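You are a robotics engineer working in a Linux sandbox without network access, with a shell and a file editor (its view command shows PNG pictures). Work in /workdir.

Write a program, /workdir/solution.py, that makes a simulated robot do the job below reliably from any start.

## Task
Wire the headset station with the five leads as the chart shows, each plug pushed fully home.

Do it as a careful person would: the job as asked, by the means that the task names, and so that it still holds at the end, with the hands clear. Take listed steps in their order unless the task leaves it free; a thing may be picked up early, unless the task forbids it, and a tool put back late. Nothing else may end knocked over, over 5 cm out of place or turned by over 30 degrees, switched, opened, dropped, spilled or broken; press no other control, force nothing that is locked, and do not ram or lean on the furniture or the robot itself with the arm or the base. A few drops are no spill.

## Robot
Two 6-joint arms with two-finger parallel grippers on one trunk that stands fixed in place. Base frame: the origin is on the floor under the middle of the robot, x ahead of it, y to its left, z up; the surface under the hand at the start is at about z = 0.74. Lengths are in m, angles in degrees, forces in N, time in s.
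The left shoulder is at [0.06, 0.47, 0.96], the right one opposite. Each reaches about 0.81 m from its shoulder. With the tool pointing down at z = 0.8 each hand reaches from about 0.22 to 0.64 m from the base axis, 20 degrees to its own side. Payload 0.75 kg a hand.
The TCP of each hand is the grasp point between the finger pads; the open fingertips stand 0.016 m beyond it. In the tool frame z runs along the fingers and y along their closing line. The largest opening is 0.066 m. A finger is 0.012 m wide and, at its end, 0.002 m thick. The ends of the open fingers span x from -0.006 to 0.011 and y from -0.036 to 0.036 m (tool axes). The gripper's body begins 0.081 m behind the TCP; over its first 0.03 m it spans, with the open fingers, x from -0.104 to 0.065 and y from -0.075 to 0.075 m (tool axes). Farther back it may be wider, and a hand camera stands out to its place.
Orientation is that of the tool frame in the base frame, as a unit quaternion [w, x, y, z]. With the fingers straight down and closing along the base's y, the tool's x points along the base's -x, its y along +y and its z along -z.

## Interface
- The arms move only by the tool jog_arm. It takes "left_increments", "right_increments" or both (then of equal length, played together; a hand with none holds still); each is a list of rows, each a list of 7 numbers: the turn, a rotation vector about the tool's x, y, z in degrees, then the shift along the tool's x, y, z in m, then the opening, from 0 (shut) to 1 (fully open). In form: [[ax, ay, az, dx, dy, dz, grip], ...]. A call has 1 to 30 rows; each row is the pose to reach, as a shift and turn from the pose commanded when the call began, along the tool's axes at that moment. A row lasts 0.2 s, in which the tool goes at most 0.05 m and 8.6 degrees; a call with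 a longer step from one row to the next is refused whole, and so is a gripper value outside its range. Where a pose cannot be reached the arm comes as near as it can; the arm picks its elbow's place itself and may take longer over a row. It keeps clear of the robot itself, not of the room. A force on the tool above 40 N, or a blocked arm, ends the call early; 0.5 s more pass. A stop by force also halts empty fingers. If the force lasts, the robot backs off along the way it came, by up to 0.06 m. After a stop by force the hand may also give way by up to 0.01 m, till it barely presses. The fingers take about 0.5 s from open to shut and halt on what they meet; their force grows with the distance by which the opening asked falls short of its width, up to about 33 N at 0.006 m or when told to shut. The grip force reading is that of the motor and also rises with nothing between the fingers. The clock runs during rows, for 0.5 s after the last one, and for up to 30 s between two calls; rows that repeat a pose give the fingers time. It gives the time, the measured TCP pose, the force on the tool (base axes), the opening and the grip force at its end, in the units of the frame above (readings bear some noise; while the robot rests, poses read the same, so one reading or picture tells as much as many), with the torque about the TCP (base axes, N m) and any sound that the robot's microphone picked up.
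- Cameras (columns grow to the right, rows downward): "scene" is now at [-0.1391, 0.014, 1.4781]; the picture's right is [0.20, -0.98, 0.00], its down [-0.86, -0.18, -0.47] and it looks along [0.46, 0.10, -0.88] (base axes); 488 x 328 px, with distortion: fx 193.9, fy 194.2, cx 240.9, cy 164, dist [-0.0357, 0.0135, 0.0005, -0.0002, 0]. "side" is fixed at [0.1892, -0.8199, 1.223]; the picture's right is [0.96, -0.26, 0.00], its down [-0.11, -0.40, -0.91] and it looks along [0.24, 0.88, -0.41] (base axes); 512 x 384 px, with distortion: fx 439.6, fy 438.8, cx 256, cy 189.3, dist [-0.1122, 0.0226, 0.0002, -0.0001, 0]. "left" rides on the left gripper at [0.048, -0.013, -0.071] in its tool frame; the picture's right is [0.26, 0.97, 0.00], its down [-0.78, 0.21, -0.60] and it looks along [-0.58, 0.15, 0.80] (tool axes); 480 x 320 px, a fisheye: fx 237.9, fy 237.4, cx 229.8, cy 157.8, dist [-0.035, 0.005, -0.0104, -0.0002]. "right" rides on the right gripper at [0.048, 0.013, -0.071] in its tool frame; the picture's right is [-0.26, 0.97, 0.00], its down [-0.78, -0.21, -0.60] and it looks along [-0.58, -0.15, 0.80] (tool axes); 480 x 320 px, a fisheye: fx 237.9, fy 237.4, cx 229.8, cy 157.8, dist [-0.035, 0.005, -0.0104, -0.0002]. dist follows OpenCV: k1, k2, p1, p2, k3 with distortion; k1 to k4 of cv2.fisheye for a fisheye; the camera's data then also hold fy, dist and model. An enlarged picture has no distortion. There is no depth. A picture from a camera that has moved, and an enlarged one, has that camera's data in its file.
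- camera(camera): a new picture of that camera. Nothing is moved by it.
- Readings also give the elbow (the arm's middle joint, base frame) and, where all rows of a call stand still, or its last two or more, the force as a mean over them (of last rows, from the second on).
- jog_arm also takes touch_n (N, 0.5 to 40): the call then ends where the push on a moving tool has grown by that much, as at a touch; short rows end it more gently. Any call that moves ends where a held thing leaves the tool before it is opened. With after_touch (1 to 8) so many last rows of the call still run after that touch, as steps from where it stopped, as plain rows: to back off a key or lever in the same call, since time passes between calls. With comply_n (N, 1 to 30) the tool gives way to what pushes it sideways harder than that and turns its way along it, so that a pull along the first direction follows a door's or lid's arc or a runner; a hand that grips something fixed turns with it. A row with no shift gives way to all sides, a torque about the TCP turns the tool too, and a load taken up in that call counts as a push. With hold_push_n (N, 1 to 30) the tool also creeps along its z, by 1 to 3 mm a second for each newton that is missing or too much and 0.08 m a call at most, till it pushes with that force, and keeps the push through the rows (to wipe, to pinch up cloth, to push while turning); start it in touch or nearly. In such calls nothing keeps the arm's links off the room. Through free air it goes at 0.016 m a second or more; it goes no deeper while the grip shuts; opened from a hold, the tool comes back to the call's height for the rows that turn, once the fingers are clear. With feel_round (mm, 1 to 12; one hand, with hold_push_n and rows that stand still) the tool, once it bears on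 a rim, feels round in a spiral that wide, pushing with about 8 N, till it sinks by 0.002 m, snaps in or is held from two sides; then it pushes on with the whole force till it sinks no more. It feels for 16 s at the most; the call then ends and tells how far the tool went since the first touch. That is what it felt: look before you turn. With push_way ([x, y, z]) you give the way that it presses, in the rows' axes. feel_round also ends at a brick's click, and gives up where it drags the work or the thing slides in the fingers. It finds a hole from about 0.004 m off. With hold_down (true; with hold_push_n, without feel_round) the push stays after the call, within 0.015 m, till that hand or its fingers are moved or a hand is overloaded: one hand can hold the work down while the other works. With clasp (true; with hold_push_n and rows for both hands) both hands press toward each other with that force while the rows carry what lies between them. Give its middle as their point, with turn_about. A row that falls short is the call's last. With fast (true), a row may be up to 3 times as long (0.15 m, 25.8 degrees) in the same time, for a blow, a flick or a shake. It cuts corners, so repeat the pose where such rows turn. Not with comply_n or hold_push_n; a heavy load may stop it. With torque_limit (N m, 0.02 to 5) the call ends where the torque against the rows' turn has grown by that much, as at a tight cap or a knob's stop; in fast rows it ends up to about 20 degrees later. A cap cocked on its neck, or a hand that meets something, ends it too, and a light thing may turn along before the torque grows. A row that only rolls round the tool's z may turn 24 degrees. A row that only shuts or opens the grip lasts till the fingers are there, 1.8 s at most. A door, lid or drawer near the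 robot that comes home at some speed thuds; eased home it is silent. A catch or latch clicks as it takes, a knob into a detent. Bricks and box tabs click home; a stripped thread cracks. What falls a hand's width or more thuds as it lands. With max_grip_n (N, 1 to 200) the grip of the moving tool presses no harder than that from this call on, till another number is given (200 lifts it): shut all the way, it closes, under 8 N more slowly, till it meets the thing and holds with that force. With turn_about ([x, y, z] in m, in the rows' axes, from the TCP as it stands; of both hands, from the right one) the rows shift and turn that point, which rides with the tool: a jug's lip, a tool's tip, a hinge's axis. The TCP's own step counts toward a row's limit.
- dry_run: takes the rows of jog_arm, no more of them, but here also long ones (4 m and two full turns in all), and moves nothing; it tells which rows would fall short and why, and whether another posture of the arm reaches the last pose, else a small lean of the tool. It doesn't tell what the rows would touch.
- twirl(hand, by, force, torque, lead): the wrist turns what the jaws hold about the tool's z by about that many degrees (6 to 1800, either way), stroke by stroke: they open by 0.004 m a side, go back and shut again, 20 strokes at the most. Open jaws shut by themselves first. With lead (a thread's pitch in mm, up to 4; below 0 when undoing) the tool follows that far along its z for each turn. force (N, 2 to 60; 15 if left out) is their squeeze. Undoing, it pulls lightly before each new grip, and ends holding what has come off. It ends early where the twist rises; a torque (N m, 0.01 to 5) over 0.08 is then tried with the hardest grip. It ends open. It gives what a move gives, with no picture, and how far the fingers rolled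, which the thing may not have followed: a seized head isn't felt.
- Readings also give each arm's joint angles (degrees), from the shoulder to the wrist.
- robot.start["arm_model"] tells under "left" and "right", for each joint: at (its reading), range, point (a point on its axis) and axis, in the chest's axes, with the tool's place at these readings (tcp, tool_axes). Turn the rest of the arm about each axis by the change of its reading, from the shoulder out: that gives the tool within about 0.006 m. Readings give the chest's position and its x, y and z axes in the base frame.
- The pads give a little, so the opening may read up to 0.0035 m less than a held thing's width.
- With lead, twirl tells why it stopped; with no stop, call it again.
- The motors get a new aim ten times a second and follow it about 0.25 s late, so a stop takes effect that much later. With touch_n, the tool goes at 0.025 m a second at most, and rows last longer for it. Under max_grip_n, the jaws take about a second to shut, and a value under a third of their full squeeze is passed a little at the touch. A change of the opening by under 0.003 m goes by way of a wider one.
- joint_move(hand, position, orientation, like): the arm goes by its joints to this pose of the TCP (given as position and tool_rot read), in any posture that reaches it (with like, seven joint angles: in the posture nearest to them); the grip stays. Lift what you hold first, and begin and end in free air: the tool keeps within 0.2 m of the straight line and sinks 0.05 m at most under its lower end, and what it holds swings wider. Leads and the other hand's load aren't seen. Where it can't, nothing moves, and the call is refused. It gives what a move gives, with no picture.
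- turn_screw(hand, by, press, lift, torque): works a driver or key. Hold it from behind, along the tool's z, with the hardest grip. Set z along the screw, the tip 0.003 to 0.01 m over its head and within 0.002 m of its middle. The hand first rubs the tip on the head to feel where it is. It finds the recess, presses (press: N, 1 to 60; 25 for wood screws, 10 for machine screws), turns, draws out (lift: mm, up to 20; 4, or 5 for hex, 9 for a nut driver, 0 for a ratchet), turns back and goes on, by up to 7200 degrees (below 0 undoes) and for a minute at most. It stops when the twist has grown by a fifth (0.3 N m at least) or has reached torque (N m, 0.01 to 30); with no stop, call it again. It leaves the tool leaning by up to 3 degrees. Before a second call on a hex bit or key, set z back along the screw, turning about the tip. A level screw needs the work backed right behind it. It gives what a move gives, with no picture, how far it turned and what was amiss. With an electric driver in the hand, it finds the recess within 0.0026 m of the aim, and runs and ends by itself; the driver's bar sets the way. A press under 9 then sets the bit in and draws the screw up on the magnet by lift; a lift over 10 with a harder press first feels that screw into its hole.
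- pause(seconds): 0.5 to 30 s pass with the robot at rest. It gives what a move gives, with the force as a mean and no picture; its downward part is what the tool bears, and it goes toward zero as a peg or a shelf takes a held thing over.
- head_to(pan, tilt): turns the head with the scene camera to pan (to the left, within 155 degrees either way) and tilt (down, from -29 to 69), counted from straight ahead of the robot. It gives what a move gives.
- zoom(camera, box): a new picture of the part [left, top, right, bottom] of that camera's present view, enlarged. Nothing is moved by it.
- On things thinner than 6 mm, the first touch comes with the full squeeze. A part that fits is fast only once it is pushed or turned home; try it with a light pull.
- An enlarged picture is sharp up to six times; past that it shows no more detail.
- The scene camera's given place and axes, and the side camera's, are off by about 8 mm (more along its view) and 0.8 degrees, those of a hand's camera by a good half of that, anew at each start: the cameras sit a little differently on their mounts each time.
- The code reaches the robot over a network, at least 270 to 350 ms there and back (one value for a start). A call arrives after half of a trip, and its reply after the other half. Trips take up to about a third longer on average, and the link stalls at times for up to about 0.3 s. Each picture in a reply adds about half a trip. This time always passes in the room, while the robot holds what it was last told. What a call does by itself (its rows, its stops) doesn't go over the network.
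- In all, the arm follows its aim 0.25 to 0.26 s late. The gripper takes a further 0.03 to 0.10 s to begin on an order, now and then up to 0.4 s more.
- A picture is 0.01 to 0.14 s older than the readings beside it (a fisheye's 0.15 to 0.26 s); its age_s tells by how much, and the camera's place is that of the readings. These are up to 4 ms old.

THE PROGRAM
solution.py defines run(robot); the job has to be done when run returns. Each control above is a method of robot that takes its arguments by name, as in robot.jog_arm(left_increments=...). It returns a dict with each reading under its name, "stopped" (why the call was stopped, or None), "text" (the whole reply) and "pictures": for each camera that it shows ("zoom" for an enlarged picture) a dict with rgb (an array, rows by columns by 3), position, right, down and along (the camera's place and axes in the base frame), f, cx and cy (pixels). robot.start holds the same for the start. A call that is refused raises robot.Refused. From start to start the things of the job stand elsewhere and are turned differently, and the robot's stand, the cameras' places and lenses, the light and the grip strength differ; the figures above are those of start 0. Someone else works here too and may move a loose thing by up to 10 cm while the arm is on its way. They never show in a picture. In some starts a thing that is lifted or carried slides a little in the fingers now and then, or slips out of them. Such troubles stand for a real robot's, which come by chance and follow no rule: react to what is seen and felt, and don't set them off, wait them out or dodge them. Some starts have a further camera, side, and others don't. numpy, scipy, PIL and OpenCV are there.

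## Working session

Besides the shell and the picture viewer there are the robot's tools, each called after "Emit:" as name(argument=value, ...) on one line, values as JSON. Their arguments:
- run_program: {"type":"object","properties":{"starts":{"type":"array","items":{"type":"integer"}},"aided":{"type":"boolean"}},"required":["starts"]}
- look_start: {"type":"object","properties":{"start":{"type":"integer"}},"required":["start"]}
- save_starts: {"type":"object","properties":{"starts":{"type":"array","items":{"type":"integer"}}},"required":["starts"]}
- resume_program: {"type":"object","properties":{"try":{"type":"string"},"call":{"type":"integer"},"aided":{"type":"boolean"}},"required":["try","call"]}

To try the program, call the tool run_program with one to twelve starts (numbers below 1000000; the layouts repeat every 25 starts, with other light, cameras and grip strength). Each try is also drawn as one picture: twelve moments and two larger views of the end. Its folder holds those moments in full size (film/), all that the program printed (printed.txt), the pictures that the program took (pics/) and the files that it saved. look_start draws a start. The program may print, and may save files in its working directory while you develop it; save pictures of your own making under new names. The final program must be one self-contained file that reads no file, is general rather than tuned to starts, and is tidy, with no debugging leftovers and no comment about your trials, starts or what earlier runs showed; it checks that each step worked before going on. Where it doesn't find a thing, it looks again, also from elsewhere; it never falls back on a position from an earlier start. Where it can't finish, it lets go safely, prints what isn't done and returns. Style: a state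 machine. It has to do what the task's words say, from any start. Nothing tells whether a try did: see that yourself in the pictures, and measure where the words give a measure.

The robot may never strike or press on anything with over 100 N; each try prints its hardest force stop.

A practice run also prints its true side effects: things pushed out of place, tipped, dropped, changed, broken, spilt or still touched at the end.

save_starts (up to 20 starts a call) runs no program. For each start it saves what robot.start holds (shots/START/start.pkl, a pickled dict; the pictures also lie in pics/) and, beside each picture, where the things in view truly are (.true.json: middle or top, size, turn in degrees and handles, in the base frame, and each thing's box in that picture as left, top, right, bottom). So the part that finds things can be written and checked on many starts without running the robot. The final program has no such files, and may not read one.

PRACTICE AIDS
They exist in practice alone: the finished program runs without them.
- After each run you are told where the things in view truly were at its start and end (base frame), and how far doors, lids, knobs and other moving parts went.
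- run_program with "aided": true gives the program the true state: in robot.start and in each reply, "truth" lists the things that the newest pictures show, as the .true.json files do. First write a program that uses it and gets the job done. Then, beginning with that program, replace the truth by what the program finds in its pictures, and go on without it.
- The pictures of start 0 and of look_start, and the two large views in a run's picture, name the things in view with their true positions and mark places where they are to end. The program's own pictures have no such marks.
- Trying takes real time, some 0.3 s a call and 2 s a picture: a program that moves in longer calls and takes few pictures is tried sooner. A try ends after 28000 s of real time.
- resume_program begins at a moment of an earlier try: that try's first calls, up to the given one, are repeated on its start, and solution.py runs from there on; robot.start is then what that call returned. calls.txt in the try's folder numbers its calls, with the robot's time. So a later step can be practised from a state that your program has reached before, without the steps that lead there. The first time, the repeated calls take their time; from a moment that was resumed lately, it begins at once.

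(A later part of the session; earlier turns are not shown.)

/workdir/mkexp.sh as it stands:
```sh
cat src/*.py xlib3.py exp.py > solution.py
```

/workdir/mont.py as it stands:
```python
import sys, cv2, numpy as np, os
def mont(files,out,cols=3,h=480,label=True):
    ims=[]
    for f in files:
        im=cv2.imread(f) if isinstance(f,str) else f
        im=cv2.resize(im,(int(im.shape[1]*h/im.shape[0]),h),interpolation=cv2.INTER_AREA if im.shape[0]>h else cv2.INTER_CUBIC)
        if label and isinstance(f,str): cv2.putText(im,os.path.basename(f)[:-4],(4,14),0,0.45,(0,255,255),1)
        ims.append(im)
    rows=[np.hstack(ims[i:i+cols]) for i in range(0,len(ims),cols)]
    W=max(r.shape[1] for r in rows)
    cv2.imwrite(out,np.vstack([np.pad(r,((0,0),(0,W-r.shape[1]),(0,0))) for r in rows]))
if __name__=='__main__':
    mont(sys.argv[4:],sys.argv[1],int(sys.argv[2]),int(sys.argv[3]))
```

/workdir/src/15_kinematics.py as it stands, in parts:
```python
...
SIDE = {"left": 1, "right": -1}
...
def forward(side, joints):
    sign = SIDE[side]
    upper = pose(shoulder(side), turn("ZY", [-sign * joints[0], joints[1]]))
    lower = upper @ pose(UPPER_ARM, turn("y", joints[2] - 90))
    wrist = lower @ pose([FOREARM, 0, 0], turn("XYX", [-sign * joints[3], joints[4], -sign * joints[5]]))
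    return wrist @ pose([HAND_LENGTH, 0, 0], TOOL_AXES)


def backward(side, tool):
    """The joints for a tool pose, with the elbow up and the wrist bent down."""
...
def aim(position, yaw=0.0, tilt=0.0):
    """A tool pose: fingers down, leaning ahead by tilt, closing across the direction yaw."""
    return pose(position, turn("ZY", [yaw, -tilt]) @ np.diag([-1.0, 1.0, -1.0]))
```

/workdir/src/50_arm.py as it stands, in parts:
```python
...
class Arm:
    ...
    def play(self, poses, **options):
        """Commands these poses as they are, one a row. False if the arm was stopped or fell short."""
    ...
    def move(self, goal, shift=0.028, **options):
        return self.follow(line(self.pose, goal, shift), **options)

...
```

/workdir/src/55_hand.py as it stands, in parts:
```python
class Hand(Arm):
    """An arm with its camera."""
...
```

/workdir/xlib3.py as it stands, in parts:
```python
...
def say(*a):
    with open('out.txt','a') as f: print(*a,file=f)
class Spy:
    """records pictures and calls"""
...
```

Emit:
run_program(starts=[0,1,2,3,4,5,6,7,8,9,10,11], aided=true)

```text
start 0: the program ran to its end; ended at 20 s after 11 calls; force stops 0; side effects: none; picture: runs/012_start0/film.png
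truly, at the start (base frame, m): white lead middle [0.326, -0.013, 0.744]; white plug middle [0.42, 0.054, 0.745], turned -63.0 degrees; white plug middle [0.427, -0.052, 0.745], turned -91.0 degrees; red lead middle [0.372, -0.286, 0.743]; red plug middle [0.477, -0.287, 0.746], turned -104.0 degrees; red plug middle [0.465, -0.334, 0.746], turned -104.0 degrees; black lead middle [0.359, 0.052, 0.743]; black plug middle [0.45, 0.112, 0.746], turned -72.0 degrees; black plug middle [0.475, 0.098, 0.746], turned -62.0 degrees; blue lead middle [0.263, 0.228, 0.743]; blue plug middle [0.363, 0.262, 0.745], turned -84.0 degrees; blue plug middle [0.368, 0.215, 0.745], turned -84.0 degrees; yellow lead middle [0.329, -0.111, 0.743]; yellow plug middle [0.432, -0.089, 0.746], turned -91.0 degrees; yellow plug middle [0.431, -0.137, 0.746], turned -91.0 degrees
truly, at the end (base frame, m): white lead middle [0.326, -0.013, 0.744]; white plug middle [0.42, 0.054, 0.745], turned -63.0 degrees; white plug middle [0.427, -0.052, 0.745], turned -91.0 degrees; red lead middle [0.372, -0.286, 0.743]; red plug middle [0.477, -0.287, 0.746], turned -104.0 degrees; red plug middle [0.465, -0.334, 0.746], turned -104.0 degrees; black lead middle [0.359, 0.052, 0.743]; black plug middle [0.45, 0.112, 0.746], turned -72.0 degrees; black plug middle [0.475, 0.098, 0.746], turned -62.0 degrees; blue lead middle [0.263, 0.228, 0.743]; blue plug middle [0.363, 0.262, 0.745], turned -84.0 degrees; blue plug middle [0.368, 0.215, 0.745], turned -84.0 degrees; yellow lead middle [0.329, -0.111, 0.743]; yellow plug middle [0.432, -0.089, 0.746], turned -91.0 degrees; yellow plug middle [0.431, -0.137, 0.746], turned -91.0 degrees

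start 1: the program ran to its end; ended at 21 s after 11 calls; force stops 0; side effects: none; picture: runs/012_start1/film.png
truly, at the start (base frame, m): white lead middle [0.409, 0.163, 0.743]; white plug middle [0.511, 0.162, 0.744], turned -104.0 degrees; white plug middle [0.503, 0.114, 0.745], turned -104.0 degrees; red lead middle [0.32, -0.145, 0.743]; red plug middle [0.425, -0.141, 0.746], turned -101.0 degrees; red plug middle [0.416, -0.188, 0.746], turned -101.0 degrees; black lead middle [0.364, 0.277, 0.743]; black plug middle [0.483, 0.286, 0.745], turned -97.0 degrees; black plug middle [0.477, 0.239, 0.745], turned -97.0 degrees; blue lead middle [0.403, 0.463, 0.743]; blue plug middle [0.508, 0.464, 0.745], turned -103.0 degrees; blue plug middle [0.497, 0.417, 0.745], turned -103.0 degrees; yellow lead middle [0.327, 0.018, 0.743]; yellow plug middle [0.419, 0.068, 0.746], turned -75.0 degrees; yellow plug middle [0.432, 0.021, 0.746], turned -75.0 degrees
truly, at the end (base frame, m): white lead middle [0.409, 0.163, 0.743]; white plug middle [0.511, 0.162, 0.744], turned -104.0 degrees; white plug middle [0.503, 0.114, 0.745], turned -104.0 degrees; red lead middle [0.32, -0.145, 0.743]; red plug middle [0.425, -0.141, 0.746], turned -101.0 degrees; red plug middle [0.416, -0.188, 0.746], turned -101.0 degrees; black lead middle [0.364, 0.277, 0.743]; black plug middle [0.483, 0.286, 0.745], turned -97.0 degrees; black plug middle [0.477, 0.239, 0.745], turned -97.0 degrees; blue lead middle [0.403, 0.463, 0.743]; blue plug middle [0.508, 0.464, 0.745], turned -103.0 degrees; blue plug middle [0.497, 0.417, 0.745], turned -103.0 degrees; yellow lead middle [0.327, 0.018, 0.743]; yellow plug middle [0.419, 0.068, 0.746], turned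 -75.0 degrees; yellow plug middle [0.432, 0.021, 0.746], turned -75.0 degrees

start 2: the program ran to its end; ended at 21 s after 11 calls; force stops 0; side effects: none; picture: runs/012_start2/film.png
truly, at the start (base frame, m): white lead middle [0.322, -0.01, 0.744]; white plug middle [0.423, -0.027, 0.744], turned -112.0 degrees; white plug middle [0.408, -0.073, 0.745], turned -114.0 degrees; red lead middle [0.415, -0.265, 0.744]; red plug middle [0.513, -0.304, 0.746], turned -125.0 degrees; red plug middle [0.486, -0.342, 0.746], turned -127.0 degrees; black lead middle [0.303, 0.06, 0.744]; black plug middle [0.417, 0.104, 0.745], turned -79.0 degrees; black plug middle [0.42, 0.059, 0.745], turned -81.0 degrees; blue lead middle [0.356, 0.176, 0.743]; blue plug middle [0.451, 0.222, 0.745], turned -77.0 degrees; blue plug middle [0.462, 0.175, 0.745], turned -77.0 degrees; yellow lead middle [0.378, -0.215, 0.744]; yellow plug middle [0.458, -0.148, 0.746], turned -63.0 degrees; yellow plug middle [0.481, -0.19, 0.747], turned -65.0 degrees; wiring chart middle [0.793, -0.081, 0.873], turned -86.0 degrees
truly, at the end (base frame, m): white lead middle [0.322, -0.01, 0.744]; white plug middle [0.423, -0.027, 0.744], turned -112.0 degrees; white plug middle [0.408, -0.073, 0.745], turned -114.0 degrees; red lead middle [0.415, -0.265, 0.744]; red plug middle [0.513, -0.304, 0.746], turned -125.0 degrees; red plug middle [0.486, -0.342, 0.746], turned -127.0 degrees; black lead middle [0.303, 0.06, 0.744]; black plug middle [0.417, 0.104, 0.745], turned -79.0 degrees; black plug middle [0.42, 0.059, 0.745], turned -81.0 degrees; blue lead middle [0.356, 0.176, 0.743]; blue plug middle [0.451, 0.222, 0.745], turned -77.0 degrees; blue plug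 middle [0.462, 0.175, 0.745], turned -77.0 degrees; yellow lead middle [0.378, -0.215, 0.744]; yellow plug middle [0.458, -0.148, 0.746], turned -63.0 degrees; yellow plug middle [0.481, -0.19, 0.747], turned -65.0 degrees

start 3: the program ran to its end; ended at 21 s after 11 calls; force stops 0; side effects: none; picture: runs/012_start3/film.png
truly, at the start (base frame, m): white lead middle [0.266, 0.097, 0.743]; white plug middle [0.356, 0.147, 0.744], turned -75.0 degrees; white plug middle [0.372, 0.101, 0.745], turned -75.0 degrees; red lead middle [0.295, -0.215, 0.743]; red plug middle [0.387, -0.164, 0.746], turned -74.0 degrees; red plug middle [0.4, -0.21, 0.746], turned -74.0 degrees; black lead middle [0.344, 0.247, 0.743]; black plug middle [0.454, 0.202, 0.745], turned -124.0 degrees; black plug middle [0.427, 0.162, 0.745], turned -124.0 degrees; blue lead middle [0.358, 0.359, 0.743]; blue plug middle [0.463, 0.347, 0.745], turned -110.0 degrees; blue plug middle [0.447, 0.302, 0.745], turned -110.0 degrees; yellow lead middle [0.306, 0.036, 0.745]; yellow plug middle [0.408, 0.01, 0.746], turned -118.0 degrees; yellow plug middle [0.385, -0.033, 0.746], turned -118.0 degrees; wiring chart middle [0.728, 0.001, 0.873], turned -82.0 degrees
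truly, at the end (base frame, m): white lead middle [0.266, 0.097, 0.743]; white plug middle [0.356, 0.147, 0.744], turned -75.0 degrees; white plug middle [0.372, 0.101, 0.745], turned -75.0 degrees; red lead middle [0.295, -0.215, 0.743]; red plug middle [0.387, -0.164, 0.746], turned -74.0 degrees; red plug middle [0.4, -0.21, 0.746], turned -74.0 degrees; black lead middle [0.344, 0.247, 0.743]; black plug middle [0.454, 0.202, 0.745], turned -124.0 degrees; black plug middle [0.427, 0.162, 0.745], turned -124.0 degrees; blue lead middle [0.358, 0.359, 0.743]; blue plug middle [0.463, 0.347, 0.745], turned -110.0 degrees; blue plug middle [0.447, 0.302, 0.745], turned -110.0 degrees; yellow lead middle [0.306, 0.036, 0.745]; yellow plug middle [0.408, 0.01, 0.746], turned -118.0 degrees; yellow plug middle [0.385, -0.033, 0.746], turned -118.0 degrees

start 4: the program ran to its end; ended at 22 s after 11 calls; force stops 0; side effects: none; picture: runs/012_start4/film.png
truly, at the start (base frame, m): white lead middle [0.349, -0.076, 0.742]; white plug middle [0.446, -0.071, 0.744], turned -91.0 degrees; white plug middle [0.449, -0.119, 0.745], turned -91.0 degrees; red lead middle [0.348, -0.361, 0.743]; red plug middle [0.421, -0.286, 0.746], turned -57.0 degrees; red plug middle [0.447, -0.326, 0.746], turned -57.0 degrees; black lead middle [0.28, 0.17, 0.743]; black plug middle [0.398, 0.154, 0.745], turned -110.0 degrees; black plug middle [0.382, 0.108, 0.745], turned -110.0 degrees; blue lead middle [0.286, 0.298, 0.743]; blue plug middle [0.384, 0.337, 0.745], turned -82.0 degrees; blue plug middle [0.391, 0.289, 0.745], turned -82.0 degrees; yellow lead middle [0.28, -0.192, 0.743]; yellow plug middle [0.355, -0.119, 0.746], turned -59.0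 degrees; yellow plug middle [0.38, -0.16, 0.746], turned -59.0 degrees; wiring chart middle [0.758, -0.103, 0.873], turned -87.0 degrees
truly, at the end (base frame, m): white lead middle [0.349, -0.076, 0.742]; white plug middle [0.446, -0.071, 0.744], turned -91.0 degrees; white plug middle [0.449, -0.119, 0.745], turned -91.0 degrees; red lead middle [0.348, -0.361, 0.743]; red plug middle [0.421, -0.286, 0.746], turned -57.0 degrees; red plug middle [0.447, -0.326, 0.746], turned -57.0 degrees; black lead middle [0.28, 0.17, 0.743]; black plug middle [0.398, 0.154, 0.745], turned -110.0 degrees; black plug middle [0.382, 0.108, 0.745], turned -110.0 degrees; blue lead middle [0.286, 0.298, 0.743]; blue plug middle [0.384, 0.337, 0.745], turned -82.0 degrees; blue plug middle [0.391, 0.289, 0.745], turned -82.0 degrees; yellow lead middle [0.28, -0.192, 0.743]; yellow plug middle [0.355, -0.119, 0.746], turned -59.0 degrees; yellow plug middle [0.38, -0.16, 0.746], turned -59.0 degrees

start 5: the program ran to its end; ended at 22 s after 11 calls; force stops 0; side effects: none; picture: runs/012_start5/film.png
truly, at the start (base frame, m): white lead middle [0.36, 0.039, 0.743]; white plug middle [0.456, 0.004, 0.744], turned -123.0 degrees; white plug middle [0.433, -0.038, 0.745], turned -123.0 degrees; red lead middle [0.351, -0.204, 0.743]; red plug middle [0.454, -0.22, 0.746], turned -112.0 degrees; red plug middle [0.436, -0.265, 0.746], turned -112.0 degrees; black lead middle [0.334, 0.175, 0.743]; black plug middle [0.452, 0.16, 0.745], turned -109.0 degrees; black plug middle [0.437, 0.115, 0.745], turned -109.0 degrees; blue lead middle [0.352, 0.281, 0.743]; blue plug middle [0.446, 0.329, 0.745], turned -76.0 degrees; blue plug middle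 [0.457, 0.282, 0.745], turned -76.0 degrees; yellow lead middle [0.258, -0.071, 0.743]; yellow plug middle [0.36, -0.045, 0.746], turned -89.0 degrees; yellow plug middle [0.361, -0.093, 0.746], turned -89.0 degrees
truly, at the end (base frame, m): white lead middle [0.36, 0.039, 0.743]; white plug middle [0.456, 0.004, 0.744], turned -123.0 degrees; white plug middle [0.433, -0.038, 0.745], turned -123.0 degrees; red lead middle [0.351, -0.204, 0.743]; red plug middle [0.454, -0.22, 0.746], turned -112.0 degrees; red plug middle [0.436, -0.265, 0.746], turned -112.0 degrees; black lead middle [0.334, 0.175, 0.743]; black plug middle [0.452, 0.16, 0.745], turned -109.0 degrees; black plug middle [0.437, 0.115, 0.745], turned -109.0 degrees; blue lead middle [0.352, 0.281, 0.743]; blue plug middle [0.446, 0.329, 0.745], turned -76.0 degrees; blue plug middle [0.457, 0.282, 0.745], turned -76.0 degrees; yellow lead middle [0.258, -0.071, 0.743]; yellow plug middle [0.36, -0.045, 0.746], turned -89.0 degrees; yellow plug middle [0.361, -0.093, 0.746], turned -89.0 degrees

start 6: the program ran to its end; ended at 21 s after 11 calls; force stops 0; side effects: none; picture: runs/012_start6/film.png
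truly, at the start (base frame, m): white lead middle [0.333, 0.057, 0.743]; white plug middle [0.424, 0.105, 0.744], turned -75.0 degrees; white plug middle [0.439, 0.059, 0.745], turned -75.0 degrees; red lead middle [0.317, -0.212, 0.743]; red plug middle [0.409, -0.16, 0.746], turned -74.0 degrees; red plug middle [0.422, -0.207, 0.746], turned -74.0 degrees; black lead middle [0.339, 0.242, 0.743]; black plug middle [0.458, 0.226, 0.745], turned -110.0 degrees; black plug middle [0.441, 0.181, 0.745], turned -110.0 degrees; blue lead middle [0.331, 0.375, 0.743]; blue plug middle [0.426, 0.422, 0.745], turned -77.0 degrees; blue plug middle [0.437, 0.375, 0.745], turned -77.0 degrees; yellow lead middle [0.387, -0.121, 0.743]; yellow plug middle [0.469, -0.055, 0.746], turned -64.0 degrees; yellow plug middle [0.49, -0.098, 0.746], turned -64.0 degrees
truly, at the end (base frame, m): white lead middle [0.333, 0.057, 0.743]; white plug middle [0.424, 0.105, 0.744], turned -75.0 degrees; white plug middle [0.439, 0.059, 0.745], turned -75.0 degrees; red lead middle [0.317, -0.212, 0.743]; red plug middle [0.409, -0.16, 0.746], turned -74.0 degrees; red plug middle [0.422, -0.207, 0.746], turned -74.0 degrees; black lead middle [0.339, 0.242, 0.743]; black plug middle [0.458, 0.226, 0.745], turned -110.0 degrees; black plug middle [0.441, 0.181, 0.745], turned -110.0 degrees; blue lead middle [0.331, 0.375, 0.743]; blue plug middle [0.426, 0.422, 0.745], turned -77.0 degrees; blue plug middle [0.437, 0.375, 0.745], turned -77.0 degrees; yellow lead middle [0.387, -0.121, 0.743]; yellow plug middle [0.469, -0.055, 0.746], turned -64.0 degrees; yellow plug middle [0.49, -0.098, 0.746], turned -64.0 degrees

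start 7: the program ran to its end; ended at 21 s after 11 calls; force stops 0; side effects: none; picture: runs/012_start7/film.png
truly, at the start (base frame, m): white lead middle [0.403, -0.004, 0.743]; white plug middle [0.499, -0.035, 0.744], turned -121.0 degrees; white plug middle [0.48, -0.079, 0.745], turned -123.0 degrees; red lead middle [0.409, -0.367, 0.743]; red plug middle [0.496, -0.307, 0.746], turned -69.0 degrees; red plug middle [0.513, -0.352, 0.746], turned -69.0 degrees; black lead middle [0.375, 0.101, 0.743]; black plug middle [0.491, 0.123, 0.745], turned -87.0 degrees; black plug middle [0.493, 0.081, 0.745], turned -91.0 degrees; blue lead middle [0.397, 0.226, 0.743]; blue plug middle [0.484, 0.286, 0.745], turned -68.0 degrees; blue plug middle [0.502, 0.241, 0.745], turned -68.0 degrees; yellow lead middle [0.369, -0.202, 0.743]; yellow plug middle [0.472, -0.185, 0.746], turned -94.0 degrees; yellow plug middle [0.469, -0.233, 0.746], turned -94.0 degrees
truly, at the end (base frame, m): white lead middle [0.403, -0.004, 0.743]; white plug middle [0.499, -0.035, 0.744], turned -121.0 degrees; white plug middle [0.48, -0.079, 0.745], turned -123.0 degrees; red lead middle [0.409, -0.367, 0.743]; red plug middle [0.496, -0.307, 0.746], turned -69.0 degrees; red plug middle [0.513, -0.352, 0.746], turned -69.0 degrees; black lead middle [0.375, 0.101, 0.743]; black plug middle [0.491, 0.123, 0.745], turned -87.0 degrees; black plug middle [0.493, 0.081, 0.745], turned -91.0 degrees; blue lead middle [0.397, 0.226, 0.743]; blue plug middle [0.484, 0.286, 0.745], turned -68.0 degrees; blue plug middle [0.502, 0.241, 0.745], turned -68.0 degrees; yellow lead middle [0.369, -0.202, 0.743]; yellow plug middle [0.472, -0.185, 0.746], turned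 -94.0 degrees; yellow plug middle [0.469, -0.233, 0.746], turned -94.0 degrees

start 8: the program ran to its end; ended at 21 s after 11 calls; force stops 0; side effects: none; picture: runs/012_start8/film.png
truly, at the start (base frame, m): white lead middle [0.41, 0.105, 0.742]; white plug middle [0.504, 0.155, 0.744], turned -98.0 degrees; white plug middle [0.5, 0.107, 0.745], turned -98.0 degrees; red lead middle [0.316, -0.254, 0.743]; red plug middle [0.421, -0.268, 0.746], turned -111.0 degrees; red plug middle [0.404, -0.313, 0.746], turned -111.0 degrees; black lead middle [0.269, 0.186, 0.743]; black plug middle [0.388, 0.17, 0.745], turned -109.0 degrees; black plug middle [0.372, 0.125, 0.745], turned -109.0 degrees; blue lead middle [0.402, 0.274, 0.743]; blue plug middle [0.503, 0.244, 0.745], turned -119.0 degrees; blue plug middle [0.479, 0.202, 0.745], turned -119.0 degrees; yellow lead middle [0.285, -0.054, 0.743]; yellow plug middle [0.389, -0.033, 0.746], turned -92.0 degrees; yellow plug middle [0.387, -0.081, 0.746], turned -92.0 degrees
truly, at the end (base frame, m): white lead middle [0.41, 0.105, 0.742]; white plug middle [0.504, 0.155, 0.744], turned -98.0 degrees; white plug middle [0.5, 0.107, 0.745], turned -98.0 degrees; red lead middle [0.316, -0.254, 0.743]; red plug middle [0.421, -0.268, 0.746], turned -111.0 degrees; red plug middle [0.404, -0.313, 0.746], turned -111.0 degrees; black lead middle [0.269, 0.186, 0.743]; black plug middle [0.388, 0.17, 0.745], turned -109.0 degrees; black plug middle [0.372, 0.125, 0.745], turned -109.0 degrees; blue lead middle [0.402, 0.274, 0.743]; blue plug middle [0.503, 0.244, 0.745], turned -119.0 degrees; blue plug middle [0.479, 0.202, 0.745], turned -119.0 degrees; yellow lead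 middle [0.285, -0.054, 0.743]; yellow plug middle [0.389, -0.033, 0.746], turned -92.0 degrees; yellow plug middle [0.387, -0.081, 0.746], turned -92.0 degrees

start 9: the program ran to its end; ended at 22 s after 11 calls; force stops 0; side effects: none; picture: runs/012_start9/film.png
truly, at the start (base frame, m): white lead middle [0.342, 0.017, 0.743]; white plug middle [0.422, 0.082, 0.744], turned -64.0 degrees; white plug middle [0.446, 0.04, 0.745], turned -64.0 degrees; red lead middle [0.271, -0.308, 0.743]; red plug middle [0.347, -0.235, 0.746], turned -60.0 degrees; red plug middle [0.371, -0.277, 0.746], turned -60.0 degrees; black lead middle [0.283, 0.223, 0.743]; black plug middle [0.4, 0.203, 0.745], turned -111.0 degrees; black plug middle [0.383, 0.158, 0.745], turned -111.0 degrees; blue lead middle [0.27, 0.335, 0.743]; blue plug middle [0.37, 0.367, 0.745], turned -85.0 degrees; blue plug middle [0.374, 0.319, 0.745], turned -85.0 degrees; yellow lead middle [0.282, -0.141, 0.743]; yellow plug middle [0.362, -0.073, 0.746], turned -63.0 degrees; yellow plug middle [0.384, -0.116, 0.746], turned -63.0 degrees
truly, at the end (base frame, m): white lead middle [0.342, 0.017, 0.743]; white plug middle [0.422, 0.082, 0.744], turned -64.0 degrees; white plug middle [0.446, 0.04, 0.745], turned -64.0 degrees; red lead middle [0.271, -0.308, 0.743]; red plug middle [0.347, -0.235, 0.746], turned -60.0 degrees; red plug middle [0.371, -0.277, 0.746], turned -60.0 degrees; black lead middle [0.283, 0.223, 0.743]; black plug middle [0.4, 0.203, 0.745], turned -111.0 degrees; black plug middle [0.383, 0.158, 0.745], turned -111.0 degrees; blue lead middle [0.27, 0.335, 0.743]; blue plug middle [0.37, 0.367, 0.745], turned -85.0 degrees; blue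 plug middle [0.374, 0.319, 0.745], turned -85.0 degrees; yellow lead middle [0.282, -0.141, 0.743]; yellow plug middle [0.362, -0.073, 0.746], turned -63.0 degrees; yellow plug middle [0.384, -0.116, 0.746], turned -63.0 degrees

start 10: the program ran to its end; ended at 21 s after 11 calls; force stops 0; side effects: none; picture: runs/012_start10/film.png
truly, at the start (base frame, m): white lead middle [0.393, 0.033, 0.743]; white plug middle [0.486, -0.011, 0.744], turned -129.0 degrees; white plug middle [0.458, -0.05, 0.745], turned -129.0 degrees; red lead middle [0.268, -0.185, 0.743]; red plug middle [0.372, -0.174, 0.746], turned -97.0 degrees; red plug middle [0.366, -0.222, 0.746], turned -97.0 degrees; black lead middle [0.336, 0.14, 0.743]; black plug middle [0.452, 0.109, 0.745], turned -117.0 degrees; black plug middle [0.43, 0.066, 0.745], turned -117.0 degrees; blue lead middle [0.364, 0.288, 0.743]; blue plug middle [0.46, 0.331, 0.745], turned -79.0 degrees; blue plug middle [0.469, 0.284, 0.745], turned -79.0 degrees; yellow lead middle [0.384, -0.174, 0.745]; yellow plug middle [0.468, -0.112, 0.746], turned -63.0 degrees; yellow plug middle [0.489, -0.155, 0.746], turned -63.0 degrees
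truly, at the end (base frame, m): white lead middle [0.393, 0.033, 0.743]; white plug middle [0.486, -0.011, 0.744], turned -129.0 degrees; white plug middle [0.458, -0.05, 0.745], turned -129.0 degrees; red lead middle [0.268, -0.185, 0.743]; red plug middle [0.372, -0.174, 0.746], turned -97.0 degrees; red plug middle [0.366, -0.222, 0.746], turned -97.0 degrees; black lead middle [0.336, 0.14, 0.743]; black plug middle [0.452, 0.109, 0.745], turned -117.0 degrees; black plug middle [0.43, 0.066, 0.745], turned -117.0 degrees; blue lead middle [0.364, 0.288, 0.743]; blue plug middle [0.46, 0.331, 0.745], turned -79.0 degrees; blue plug middle [0.469, 0.284, 0.745], turned -79.0 degrees; yellow lead middle [0.384, -0.174, 0.745]; yellow plug middle [0.468, -0.112, 0.746], turned -63.0 degrees; yellow plug middle [0.489, -0.155, 0.746], turned -63.0 degrees

start 11: the program ran to its end; ended at 21 s after 11 calls; force stops 0; side effects: none; picture: runs/012_start11/film.png
truly, at the start (base frame, m): white lead middle [0.308, -0.042, 0.743]; white plug middle [0.396, 0.005, 0.744], turned -73.0 degrees; white plug middle [0.408, -0.018, 0.746], turned -58.0 degrees; red lead middle [0.376, -0.404, 0.743]; red plug middle [0.456, -0.336, 0.746], turned -63.0 degrees; red plug middle [0.478, -0.379, 0.746], turned -63.0 degrees; black lead middle [0.38, 0.137, 0.743]; black plug middle [0.48, 0.202, 0.745], turned -69.0 degrees; black plug middle [0.497, 0.157, 0.745], turned -69.0 degrees; blue lead middle [0.4, 0.29, 0.743]; blue plug middle [0.504, 0.301, 0.745], turned -97.0 degrees; blue plug middle [0.498, 0.253, 0.745], turned -97.0 degrees; yellow lead middle [0.398, -0.092, 0.745]; yellow plug middle [0.496, -0.126, 0.746], turned -121.0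 degrees; yellow plug middle [0.473, -0.168, 0.746], turned -123.0 degrees
truly, at the end (base frame, m): white lead middle [0.308, -0.042, 0.743]; white plug middle [0.396, 0.005, 0.744], turned -73.0 degrees; white plug middle [0.408, -0.018, 0.746], turned -58.0 degrees; red lead middle [0.376, -0.404, 0.743]; red plug middle [0.456, -0.336, 0.746], turned -63.0 degrees; red plug middle [0.478, -0.379, 0.746], turned -63.0 degrees; black lead middle [0.38, 0.137, 0.743]; black plug middle [0.48, 0.202, 0.745], turned -69.0 degrees; black plug middle [0.497, 0.157, 0.745], turned -69.0 degrees; blue lead middle [0.4, 0.29, 0.743]; blue plug middle [0.504, 0.301, 0.745], turned -97.0 degrees; blue plug middle [0.498, 0.253, 0.745], turned -97.0 degrees; yellow lead middle [0.398, -0.092, 0.745]; yellow plug middle [0.496, -0.126, 0.746], turned -121.0 degrees; yellow plug middle [0.473, -0.168, 0.746], turned -123.0 degrees
```

```bash
cd /workdir; for d in runs/01[2-9]* runs/02*; do echo $d $(cat $d/out.txt) $(stat -c %y $d/out.txt | cut -c12-19); done
```

```text
runs/012_start0 mount [-5.95 -3.42 -0.47] mount [-2.63 -1.89 6.03] 21.407186031341553 18:11:33
runs/012_start1 mount [-7.28 -3.7 3.65] mount [-6.87 -0.91 5.82] 23.545702695846558 18:12:06
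runs/012_start10 mount [-1.94 -2.69 1.62] mount [-7.85 1.45 9.01] 20.691831350326538 18:12:35
runs/012_start11 mount [-6.57 2.64 5.84] mount [-2.56 3.72 0.72] 20.73389768600464 18:12:35
runs/012_start2 mount [-2.82 -1.78 -1.38] mount [-2.44 3.8 -8.16] 19.390892505645752 18:12:00
runs/012_start3 mount [-3.62 3.84 7.05] mount [-9.7 -1.01 3.32] 22.814954042434692 18:11:29
runs/012_start4 mount [-6.07 0.65 1.05] mount [-2.32 1.24 1.96] 22.958890199661255 18:12:07
runs/012_start5 mount [-3.99 4.49 5.93] mount [-6.49 2.6 1.87] 24.79056978225708 18:11:30
runs/012_start6 mount [-1.61 1.51 2.03] mount [-6.92 -6.56 3.6 ] 22.644809007644653 18:11:28
runs/012_start7 mount [-2.79 -1.95 3.03] mount [-2.65 0.34 -1.39] 18.79029655456543 18:12:29
runs/012_start8 mount [-5.86 2.61 -0.89] mount [-0.08 -1.1 0.48] 20.163878440856934 18:12:32
runs/012_start9 mount [-6.17 -1.54 1.38] mount [-8.3 -0.08 3.26] 22.296948194503784 18:12:04
runs/02*cat: 'runs/02*/out.txt': No such file or directory
stat: cannot statx 'runs/02*/out.txt': No such file or directory
```

```bash
cd /workdir
python3 - <<'E'
from mont import mont
import glob
mont([f for s in (0,2,8,11) for f in sorted(glob.glob(f'runs/012_start{s}/v/00[3-6]*.png'))],'tmp/a.png',4,327,label=False)
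E
```

```text
(no output)
```

View /workdir/tmp/a.png

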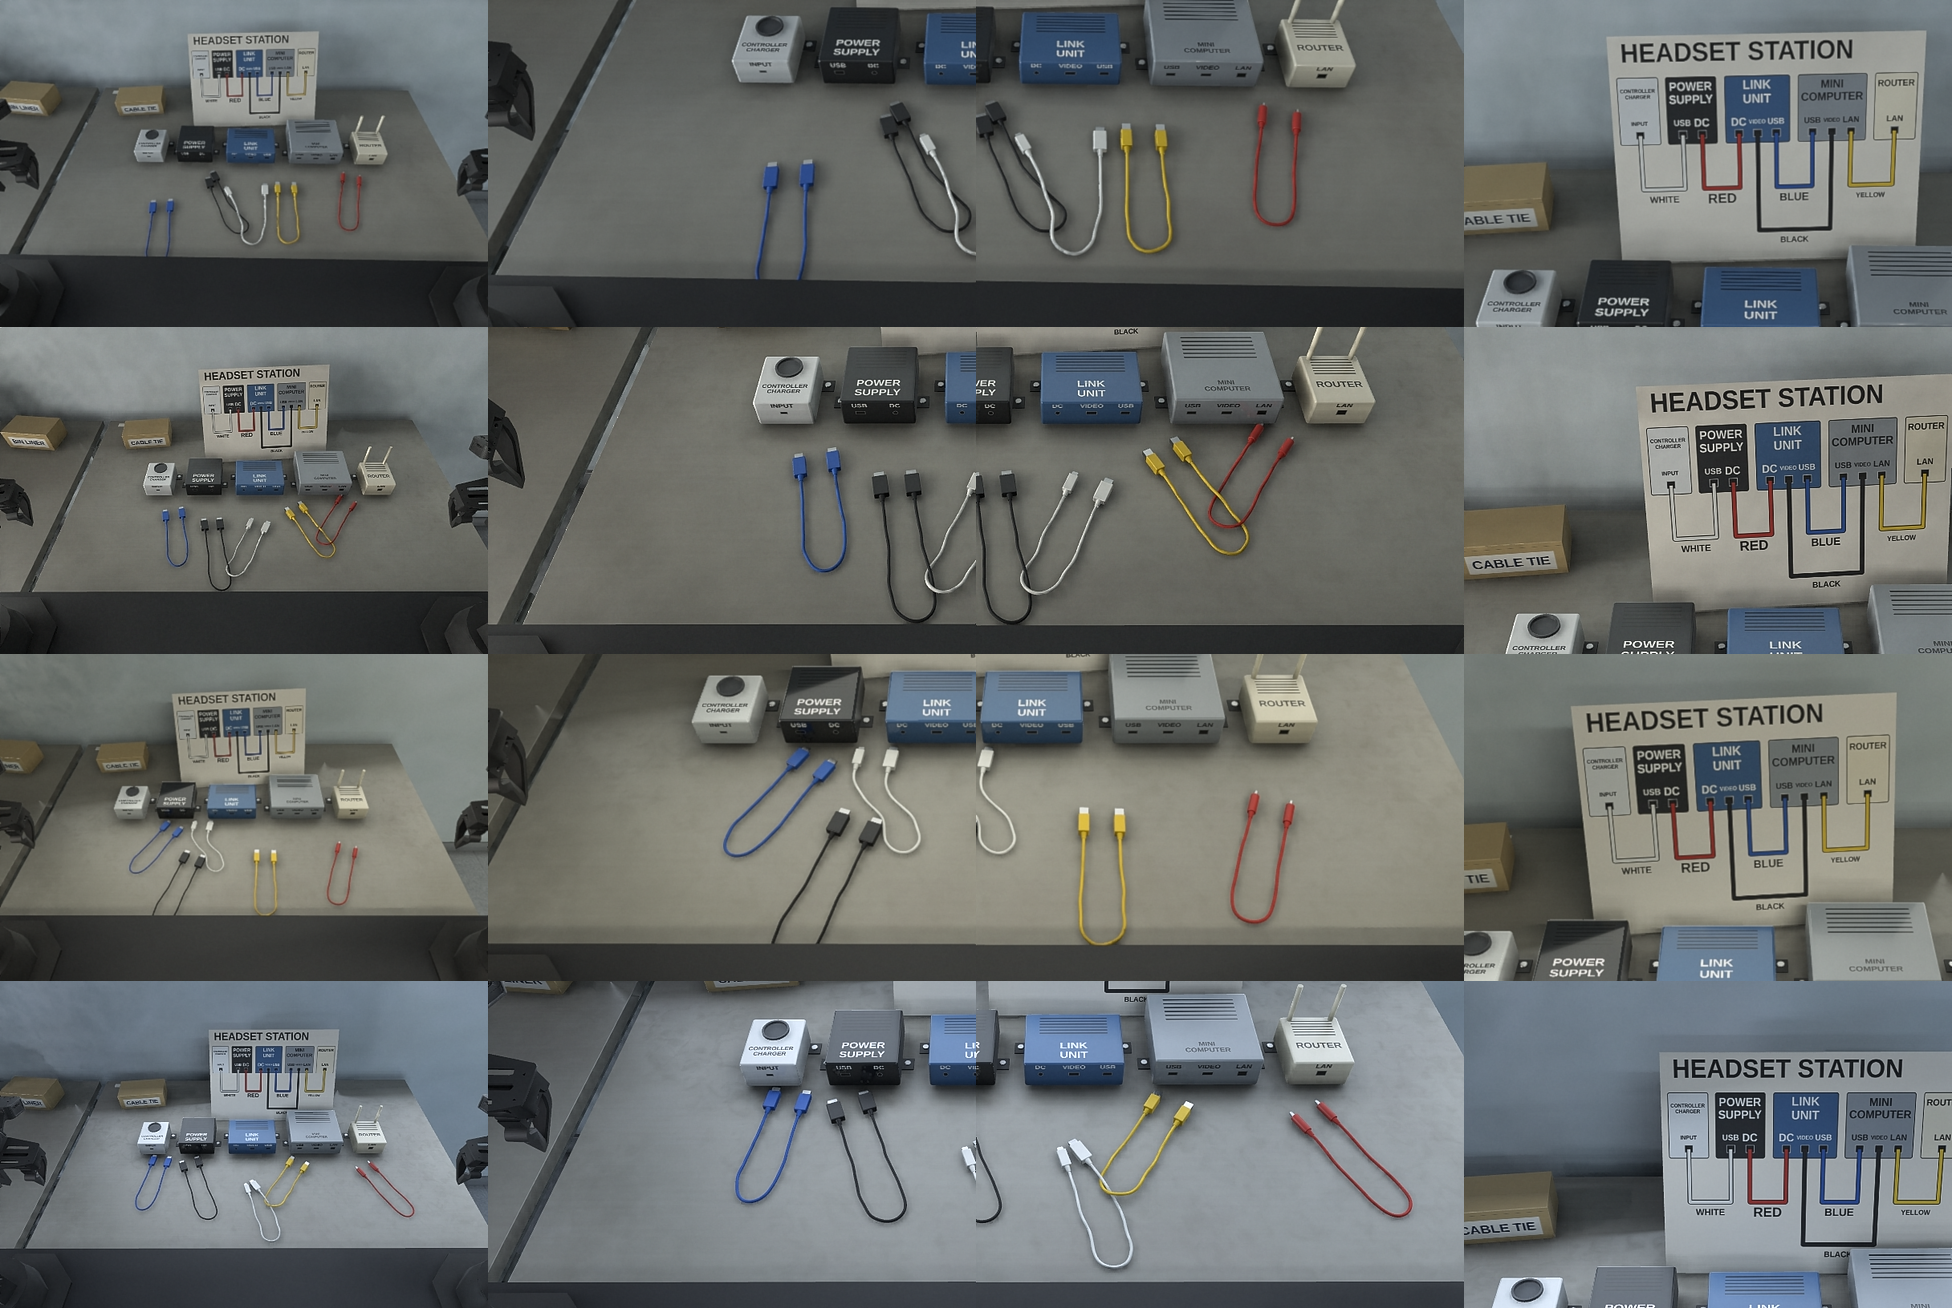

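```bash
cd /workdir; cat > exp.py <<'E'
def run(robot):
    R=Spy(robot); H={h:Hand(R,h) for h in SIDE}; t0=time.time(); log=[]
    for a in H.values(): a.move(aim([0.25,0.45*SIDE[a.side],1.0],0,10))
    for h,x,y,tilt in (('left',0.50,0.42,12),('left',0.38,0.2,15),('left',0.50,0.2,18),('left',0.50,0.0,30),('right',0.50,-0.1,24),('right',0.50,0.01,32)):
        a=H[h]; G=aim([x,y,0.835],0,tilt); a.move(G); q=backward(h,G); F=lambda q:forward(h,q)
        amp=np.array([1,2.8,-2,1.5,-1.5,1.5])
        for s in (1,-1,1,-1):
            a.play([F(q-s*amp)]*3); a.play([F(q-s*amp*k) for k in (.75,.5,.25,0)]+[G]*2); e1=q-a.joints
            a.play([G]*3); e2=q-a.joints
            A=np.array([0.4,2.6,-1.0,0.6,-0.6,0.6]); a.play([F(q+A*(1-0.07*k)*(-1)**k) for k in range(10)]+[G]); e3=q-a.joints
            log.append((h,q,s,e1,e2,e3)); say(h,y,s,e1,e2-e1,e3)
        if y==0: a.move(aim([0.25,0.45,1.0],0,10))
    pickle.dump(log,open('log.pkl','wb')); say(time.time()-t0)
E
sh mkexp.sh
```

```text
(no output)
```

Emit:
run_program(starts=[3,14], aided=true)

```text
start 3: the program ran to its end; ended at 227 s after 105 calls; force stops 0; side effects: none; picture: runs/013_start3/film.png
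truly, at the start (base frame, m): white lead middle [0.266, 0.097, 0.743]; white plug middle [0.356, 0.147, 0.744], turned -75.0 degrees; white plug middle [0.372, 0.101, 0.745], turned -75.0 degrees; red lead middle [0.295, -0.215, 0.743]; red plug middle [0.387, -0.164, 0.746], turned -74.0 degrees; red plug middle [0.4, -0.21, 0.746], turned -74.0 degrees; black lead middle [0.344, 0.247, 0.743]; black plug middle [0.454, 0.202, 0.745], turned -124.0 degrees; black plug middle [0.427, 0.162, 0.745], turned -124.0 degrees; blue lead middle [0.358, 0.359, 0.743]; blue plug middle [0.463, 0.347, 0.745], turned -110.0 degrees; blue plug middle [0.447, 0.302, 0.745], turned -110.0 degrees; yellow lead middle [0.306, 0.036, 0.745]; yellow plug middle [0.408, 0.01, 0.746], turned -118.0 degrees; yellow plug middle [0.385, -0.033, 0.746], turned -118.0 degrees; wiring chart middle [0.728, 0.001, 0.873], turned -82.0 degrees
truly, at the end (base frame, m): white lead middle [0.266, 0.097, 0.743]; white plug middle [0.356, 0.147, 0.744], turned -75.0 degrees; white plug middle [0.372, 0.101, 0.745], turned -75.0 degrees; red lead middle [0.295, -0.215, 0.743]; red plug middle [0.387, -0.164, 0.746], turned -74.0 degrees; red plug middle [0.4, -0.21, 0.746], turned -74.0 degrees; black lead middle [0.344, 0.247, 0.743]; black plug middle [0.454, 0.202, 0.745], turned -124.0 degrees; black plug middle [0.427, 0.162, 0.745], turned -124.0 degrees; blue lead middle [0.358, 0.359, 0.743]; blue plug middle [0.463, 0.347, 0.745], turned -110.0 degrees; blue plug middle [0.447, 0.302, 0.745], turned -110.0 degrees; yellow lead middle [0.306, 0.036, 0.745]; yellow plug middle [0.408, 0.01, 0.746], turned -118.0 degrees; yellow plug middle [0.385, -0.033, 0.746], turned -118.0 degrees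; wiring chart middle [0.728, 0.001, 0.873], turned -82.0 degrees

start 14: the program ran to its end; ended at 228 s after 105 calls; force stops 0; side effects: none; picture: runs/013_start14/film.png
truly, at the start (base frame, m): white lead middle [0.396, 0.012, 0.742]; white plug middle [0.477, 0.081, 0.744], turned -82.0 degrees; white plug middle [0.487, 0.034, 0.745], turned -82.0 degrees; red lead middle [0.416, -0.309, 0.743]; red plug middle [0.508, -0.258, 0.746], turned -74.0 degrees; red plug middle [0.521, -0.305, 0.746], turned -74.0 degrees; black lead middle [0.276, 0.106, 0.743]; black plug middle [0.393, 0.082, 0.745], turned -113.0 degrees; black plug middle [0.374, 0.038, 0.745], turned -113.0 degrees; blue lead middle [0.286, 0.231, 0.743]; blue plug middle [0.383, 0.27, 0.745], turned -81.0 degrees; blue plug middle [0.391, 0.223, 0.745], turned -81.0 degrees; yellow lead middle [0.328, -0.233, 0.743]; yellow plug middle [0.414, -0.171, 0.746], turned -68.0 degrees; yellow plug middle [0.432, -0.216, 0.746], turned -68.0 degrees
truly, at the end (base frame, m): white lead middle [0.396, 0.012, 0.742]; white plug middle [0.477, 0.081, 0.744], turned -82.0 degrees; white plug middle [0.487, 0.034, 0.745], turned -82.0 degrees; red lead middle [0.416, -0.309, 0.743]; red plug middle [0.508, -0.258, 0.746], turned -74.0 degrees; red plug middle [0.521, -0.305, 0.746], turned -74.0 degrees; black lead middle [0.276, 0.106, 0.743]; black plug middle [0.393, 0.082, 0.745], turned -113.0 degrees; black plug middle [0.374, 0.038, 0.745], turned -113.0 degrees; blue lead middle [0.286, 0.231, 0.743]; blue plug middle [0.383, 0.27, 0.745], turned -81.0 degrees; blue plug middle [0.391, 0.223, 0.745], turned -81.0 degrees; yellow lead middle [0.328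, -0.233, 0.743]; yellow plug middle [0.414, -0.171, 0.746], turned -68.0 degrees; yellow plug middle [0.432, -0.216, 0.746], turned -68.0 degrees; wiring chart middle [0.796, -0.026, 0.873], turned -90.0 degrees
```

```bash
cd /workdir; cat runs/013_start*/out.txt
```

```text
left 0.42 1 [ 0.18  0.71 -0.71 -1.42 -0.15  1.18] [-0.01 -0.01  0.04 -0.1   0.13 -0.  ] [ 0.01 -0.63  0.09 -1.13 -0.04  0.68]
left 0.42 -1 [-0.07 -1.53  0.32 -1.43  0.28  0.68] [ 0.02  0.03 -0.04  0.01 -0.03  0.  ] [ 0.02 -0.63 -0.19 -1.13 -0.25  0.88]
left 0.42 1 [ 0.17  0.57 -0.42 -1.42 -0.34  1.18] [ 0.02 -0.01  0.05 -0.09  0.04  0.  ] [ 0.12 -0.71  0.1  -1.2  -0.03  0.78]
left 0.42 -1 [-0.04 -1.78  0.43 -1.52  0.27  0.78] [-0.01  0.07 -0.08  0.1   0.02  0.  ] [ 0.08 -0.8   0.08 -1.21  0.05  0.88]
left 0.2 1 [ 0.11  0.85 -0.47  0.16 -0.03  0.14] [-0.01 -0.02  0.08 -0.   -0.    0.  ] [-0.03 -0.3  -0.1   0.15  0.07 -0.16]
left 0.2 -1 [-0.12 -1.23  0.53 -0.55  0.11  0.04] [ 0.02  0.05 -0.12  0.51 -0.04 -0.1 ] [ 0.08 -0.39  0.01 -0.25 -0.18  0.44]
left 0.2 1 [ 0.32  1.01 -0.6   0.06 -0.04  0.54] [-0.02 -0.06  0.11 -0.   -0.01  0.  ] [ 0.13 -0.37  0.05  0.04  0.04  0.04]
left 0.2 -1 [-0.14 -1.28  0.22 -0.15  0.48 -0.06] [ 0.01  0.04 -0.07 -0.    0.04  0.  ] [ 0.08 -0.71  0.27 -0.05 -0.24  0.14]
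left 0.2 1 [ 0.15  0.7  -0.25 -0.16 -0.45  0.21] [ 0.   -0.03  0.1  -0.1   0.01  0.  ] [ 0.01 -0.53 -0.09 -0.37  0.04  0.31]
left 0.2 -1 [-0.1  -1.76  0.55 -0.57  0.27  0.31] [ 0.01  0.06 -0.07  0.01 -0.   -0.  ] [-0.07 -0.78 -0.13 -0.26  0.06  0.11]
left 0.2 1 [ 0.14  0.71 -0.35 -0.16 -0.25  0.51] [-0.03 -0.06  0.08 -0.01  0.01  0.  ] [ 0.01 -0.61 -0.07 -0.28  0.44  0.11]
left 0.2 -1 [-0.03 -1.84  0.7  -0.55  0.06  0.21] [ 0.    0.06 -0.05 -0.   -0.02  0.1 ] [ 0.12 -0.77 -0.01 -0.37 -0.23  0.31]
left 0.0 1 [ 0.11  0.57 -0.25  0.35 -0.19 -0.  ] [-0.01 -0.02  0.02 -0.    0.03  0.  ] [ 0.05 -0.76  0.49  0.26 -0.23 -0.1 ]
left 0.0 -1 [-0.11 -2.27  0.5  -0.15  0.28 -0.  ] [ 0.02  0.05 -0.07  0.01  0.    0.  ] [-0.01 -1.72  1.28 -0.05 -0.96  0.4 ]
left 0.0 1 [ 0.2  -0.13  0.53  0.06 -0.51  0.5 ] [-0.01 -0.03  0.03 -0.01  0.04 -0.  ] [ 0.02 -1.11  0.95  0.05 -0.6   0.3 ]
left 0.0 -1 [-0.1  -3.03  2.18 -0.45 -0.76  0.6 ] [-0.01  0.03 -0.02  0.1  -0.04 -0.  ] [-0.05 -1.91  1.29 -0.04 -0.66  0.4 ]
right -0.1 1 [ 0.07  0.44 -0.11 -0.15 -0.64  0.2 ] [-0.01 -0.02  0.04 -0.01  0.06  0.  ] [-0.06 -0.62 -0.04  0.04 -0.17 -0.2 ]
right -0.1 -1 [-0.06 -2.29  0.79 -0.66 -0.23  0.1 ] [ 0.01  0.04 -0.02  0.   -0.03 -0.  ] [-0.01 -1.35  0.25 -0.35 -0.47  0.3 ]
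right -0.1 1 [ 0.22  0.65 -0.59  0.16 -0.13 -0.1 ] [-0.02 -0.03  0.08 -0.01 -0.    0.  ] [ 0.01 -0.89  0.39 -0.24 -0.37  0.1 ]
right -0.1 -1 [-0.12 -2.02  0.44 -0.16  0.11 -0.4 ] [-0.02  0.05 -0.07  0.1   0.   -0.  ] [-0.04 -1.19  0.05 -0.36 -0.15  0.1 ]
right 0.01 1 [ 0.08  0.22  0.42  0.16 -0.6   0.3 ] [-0.01 -0.03 -0.   -0.    0.01  0.  ] [-0.02 -1.36  1.03 -0.03 -0.79 -0.  ]
right 0.01 -1 [-0.05 -2.31  0.51 -0.25 -0.29  0.1 ] [ 0.01  0.06 -0.06  0.01  0.01  0.  ] [ 0.09 -1.62  1.03 -0.14 -0.47  0.5 ]
right 0.01 1 [ 0.19 -0.1   0.72 -0.04 -0.89  0.3 ] [-0.01 -0.02  0.02  0.    0.07 -0.  ] [-0.05 -0.97  0.54  0.06 -0.58 -0.  ]
right 0.01 -1 [-0.06 -2.45  0.86 -0.24 -0.27  0.2 ] [ 0.01  0.05 -0.04 -0.01 -0.01 -0.  ] [ 0.04 -0.66  0.37 -0.04 -0.25  0.2 ]
107.35978031158447
left 0.42 1 [ 0.23  0.41 -0.32 -1.03 -0.35  0.98] [-0.03 -0.07  0.11  0.02 -0.01 -0.  ] [ 0.1  -0.82  0.22 -0.81 -0.12  0.48]
left 0.42 -1 [-0.19 -1.58  0.28 -0.94  0.35  0.48] [ 0.01  0.02 -0.03  0.   -0.06 -0.  ] [ 0.02 -0.74  0.12 -0.73 -0.42  0.48]
left 0.42 1 [ 0.26  0.19 -0.03 -0.72 -0.85  0.98] [-0.02 -0.01  0.06 -0.    0.04 -0.1 ] [ 0.1  -0.83  0.15 -1.04  0.    0.98]
left 0.42 -1 [-0.09 -1.5   0.31 -1.03  0.37  0.58] [ 0.    0.01 -0.01  0.   -0.11  0.  ] [ 0.04 -0.6  -0.13 -0.93 -0.15  0.78]
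left 0.2 1 [ 0.06  0.46 -0.13  0.55 -0.46 -0.06] [-0.02 -0.03  0.09 -0.01  0.    0.  ] [-0.05 -0.34 -0.02  0.14  0.05 -0.06]
left 0.2 -1 [-0.05 -1.44  0.76 -0.56 -0.07  0.34] [ 0.01  0.06 -0.08  0.    0.02 -0.  ] [-0.01 -0.74  0.29  0.16 -0.25 -0.16]
left 0.2 1 [ 0.04  0.39 -0.22 -0.13 -0.34 -0.06] [-0.02 -0.04  0.11 -0.   -0.01  0.  ] [ 0.05 -0.6   0.18  0.04 -0.04  0.04]
left 0.2 -1 [-0.01 -1.57  0.58 -0.45  0.25  0.34] [ 0.01  0.03 -0.04  0.01 -0.07  0.  ] [ 0.19 -0.65  0.18  0.06  0.14  0.14]
left 0.2 1 [ 0.3   0.52 -0.41 -0.17 -0.33  0.41] [ 0.01 -0.03  0.09 -0.1   0.    0.  ] [ 0.17 -0.8  -0.14 -0.28 -0.14  0.31]
left 0.2 -1 [ 0.06 -1.77  0.48 -0.76 -0.04  0.31] [ 0.02  0.06 -0.03  0.   -0.01  0.  ] [ 0.07 -1.02  0.45 -0.16 -0.55  0.01]
left 0.2 1 [ 0.18  0.49 -0.3  -0.28 -0.31  0.31] [-0.01 -0.01  0.05 -0.01  0.07  0.  ] [ 0.08 -0.78  0.1  -0.18 -0.29  0.11]
left 0.2 -1 [-0.12 -1.75  0.31 -0.38  0.31 -0.29] [ 0.01  0.04 -0.04  0.   -0.04  0.  ] [ 0.12 -0.71 -0.04 -0.27 -0.04  0.41]
left 0.0 1 [ 0.24 -0.4   1.07 -0.04 -0.89  0.3 ] [-0.02 -0.03  0.02 -0.    0.03 -0.  ] [ 0.08 -1.21  0.61  0.05 -0.54  0.2 ]
left 0.0 -1 [-0.19 -2.14  0.44 -0.25  0.3   0.1 ] [ 0.07  0.03 -0.05  0.   -0.06 -0.  ] [ 0.2  -1.84  0.69 -0.05 -0.44  0.5 ]
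left 0.0 1 [ 0.2  -0.33  0.7   0.15 -0.34  0.3 ] [-0.   0.  -0.1  0.   0.1  0. ] [ 0.07 -1.58  1.2  -0.06 -0.81  0.3 ]
left 0.0 -1 [-0.12 -2.43  1.09 -0.35 -0.35  0.3 ] [ 0.01  0.06 -0.06  0.01  0.01  0.  ] [ 0.   -1.44  0.12 -0.04 -0.21  0.2 ]
right -0.1 1 [ 0.17  0.76 -0.69 -0.25  0.07 -0.  ] [-0.03 -0.05  0.18 -0.01 -0.03 -0.  ] [ 0.07 -0.73  0.06 -0.56 -0.37  0.4 ]
right -0.1 -1 [-0.23 -1.79  0.37 -0.45  0.12 -0.2 ] [ 0.02  0.07 -0.08  0.01  0.02  0.  ] [ 0.01 -0.95  0.17 -0.54 -0.36  0.2 ]
right -0.1 1 [ 0.18  0.66 -0.3  -0.55 -0.34  0.5 ] [-0.01 -0.09  0.09 -0.    0.09  0.  ] [-0.04 -0.76  0.27 -0.46 -0.05 -0.  ]
right -0.1 -1 [-0.04 -1.78  0.4  -0.65  0.34  0.1 ] [ 0.01  0.04 -0.04 -0.   -0.01 -0.  ] [ 0.02 -0.88  0.19 -0.04 -0.37 -0.1 ]
right 0.01 1 [ 0.09  0.77 -0.58  0.16  0.14 -0.1 ] [-0.02 -0.04  0.04  0.    0.01 -0.  ] [-0.03 -0.75  0.13 -0.14 -0.11 -0.1 ]
right 0.01 -1 [-0.2  -2.36  0.86 -0.43 -0.26  0.1 ] [ 0.01  0.06 -0.04  0.07 -0.02 -0.  ] [ 0.05 -1.41  0.09 -0.24  0.    0.2 ]
right 0.01 1 [ 0.04  0.21  0.48 -0.14 -0.72  0.2 ] [-0.01 -0.03  0.08 -0.01 -0.    0.  ] [-0.09 -1.04  0.65 -0.05 -0.58 -0.1 ]
right 0.01 -1 [-0.07 -2.08  0.62 -0.55 -0.1  -0.  ] [ 0.01  0.06 -0.07  0.01 -0.   -0.  ] [-0.06 -1.65  0.35 -0.24 -0.58  0.1 ]
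108.03650665283203
```

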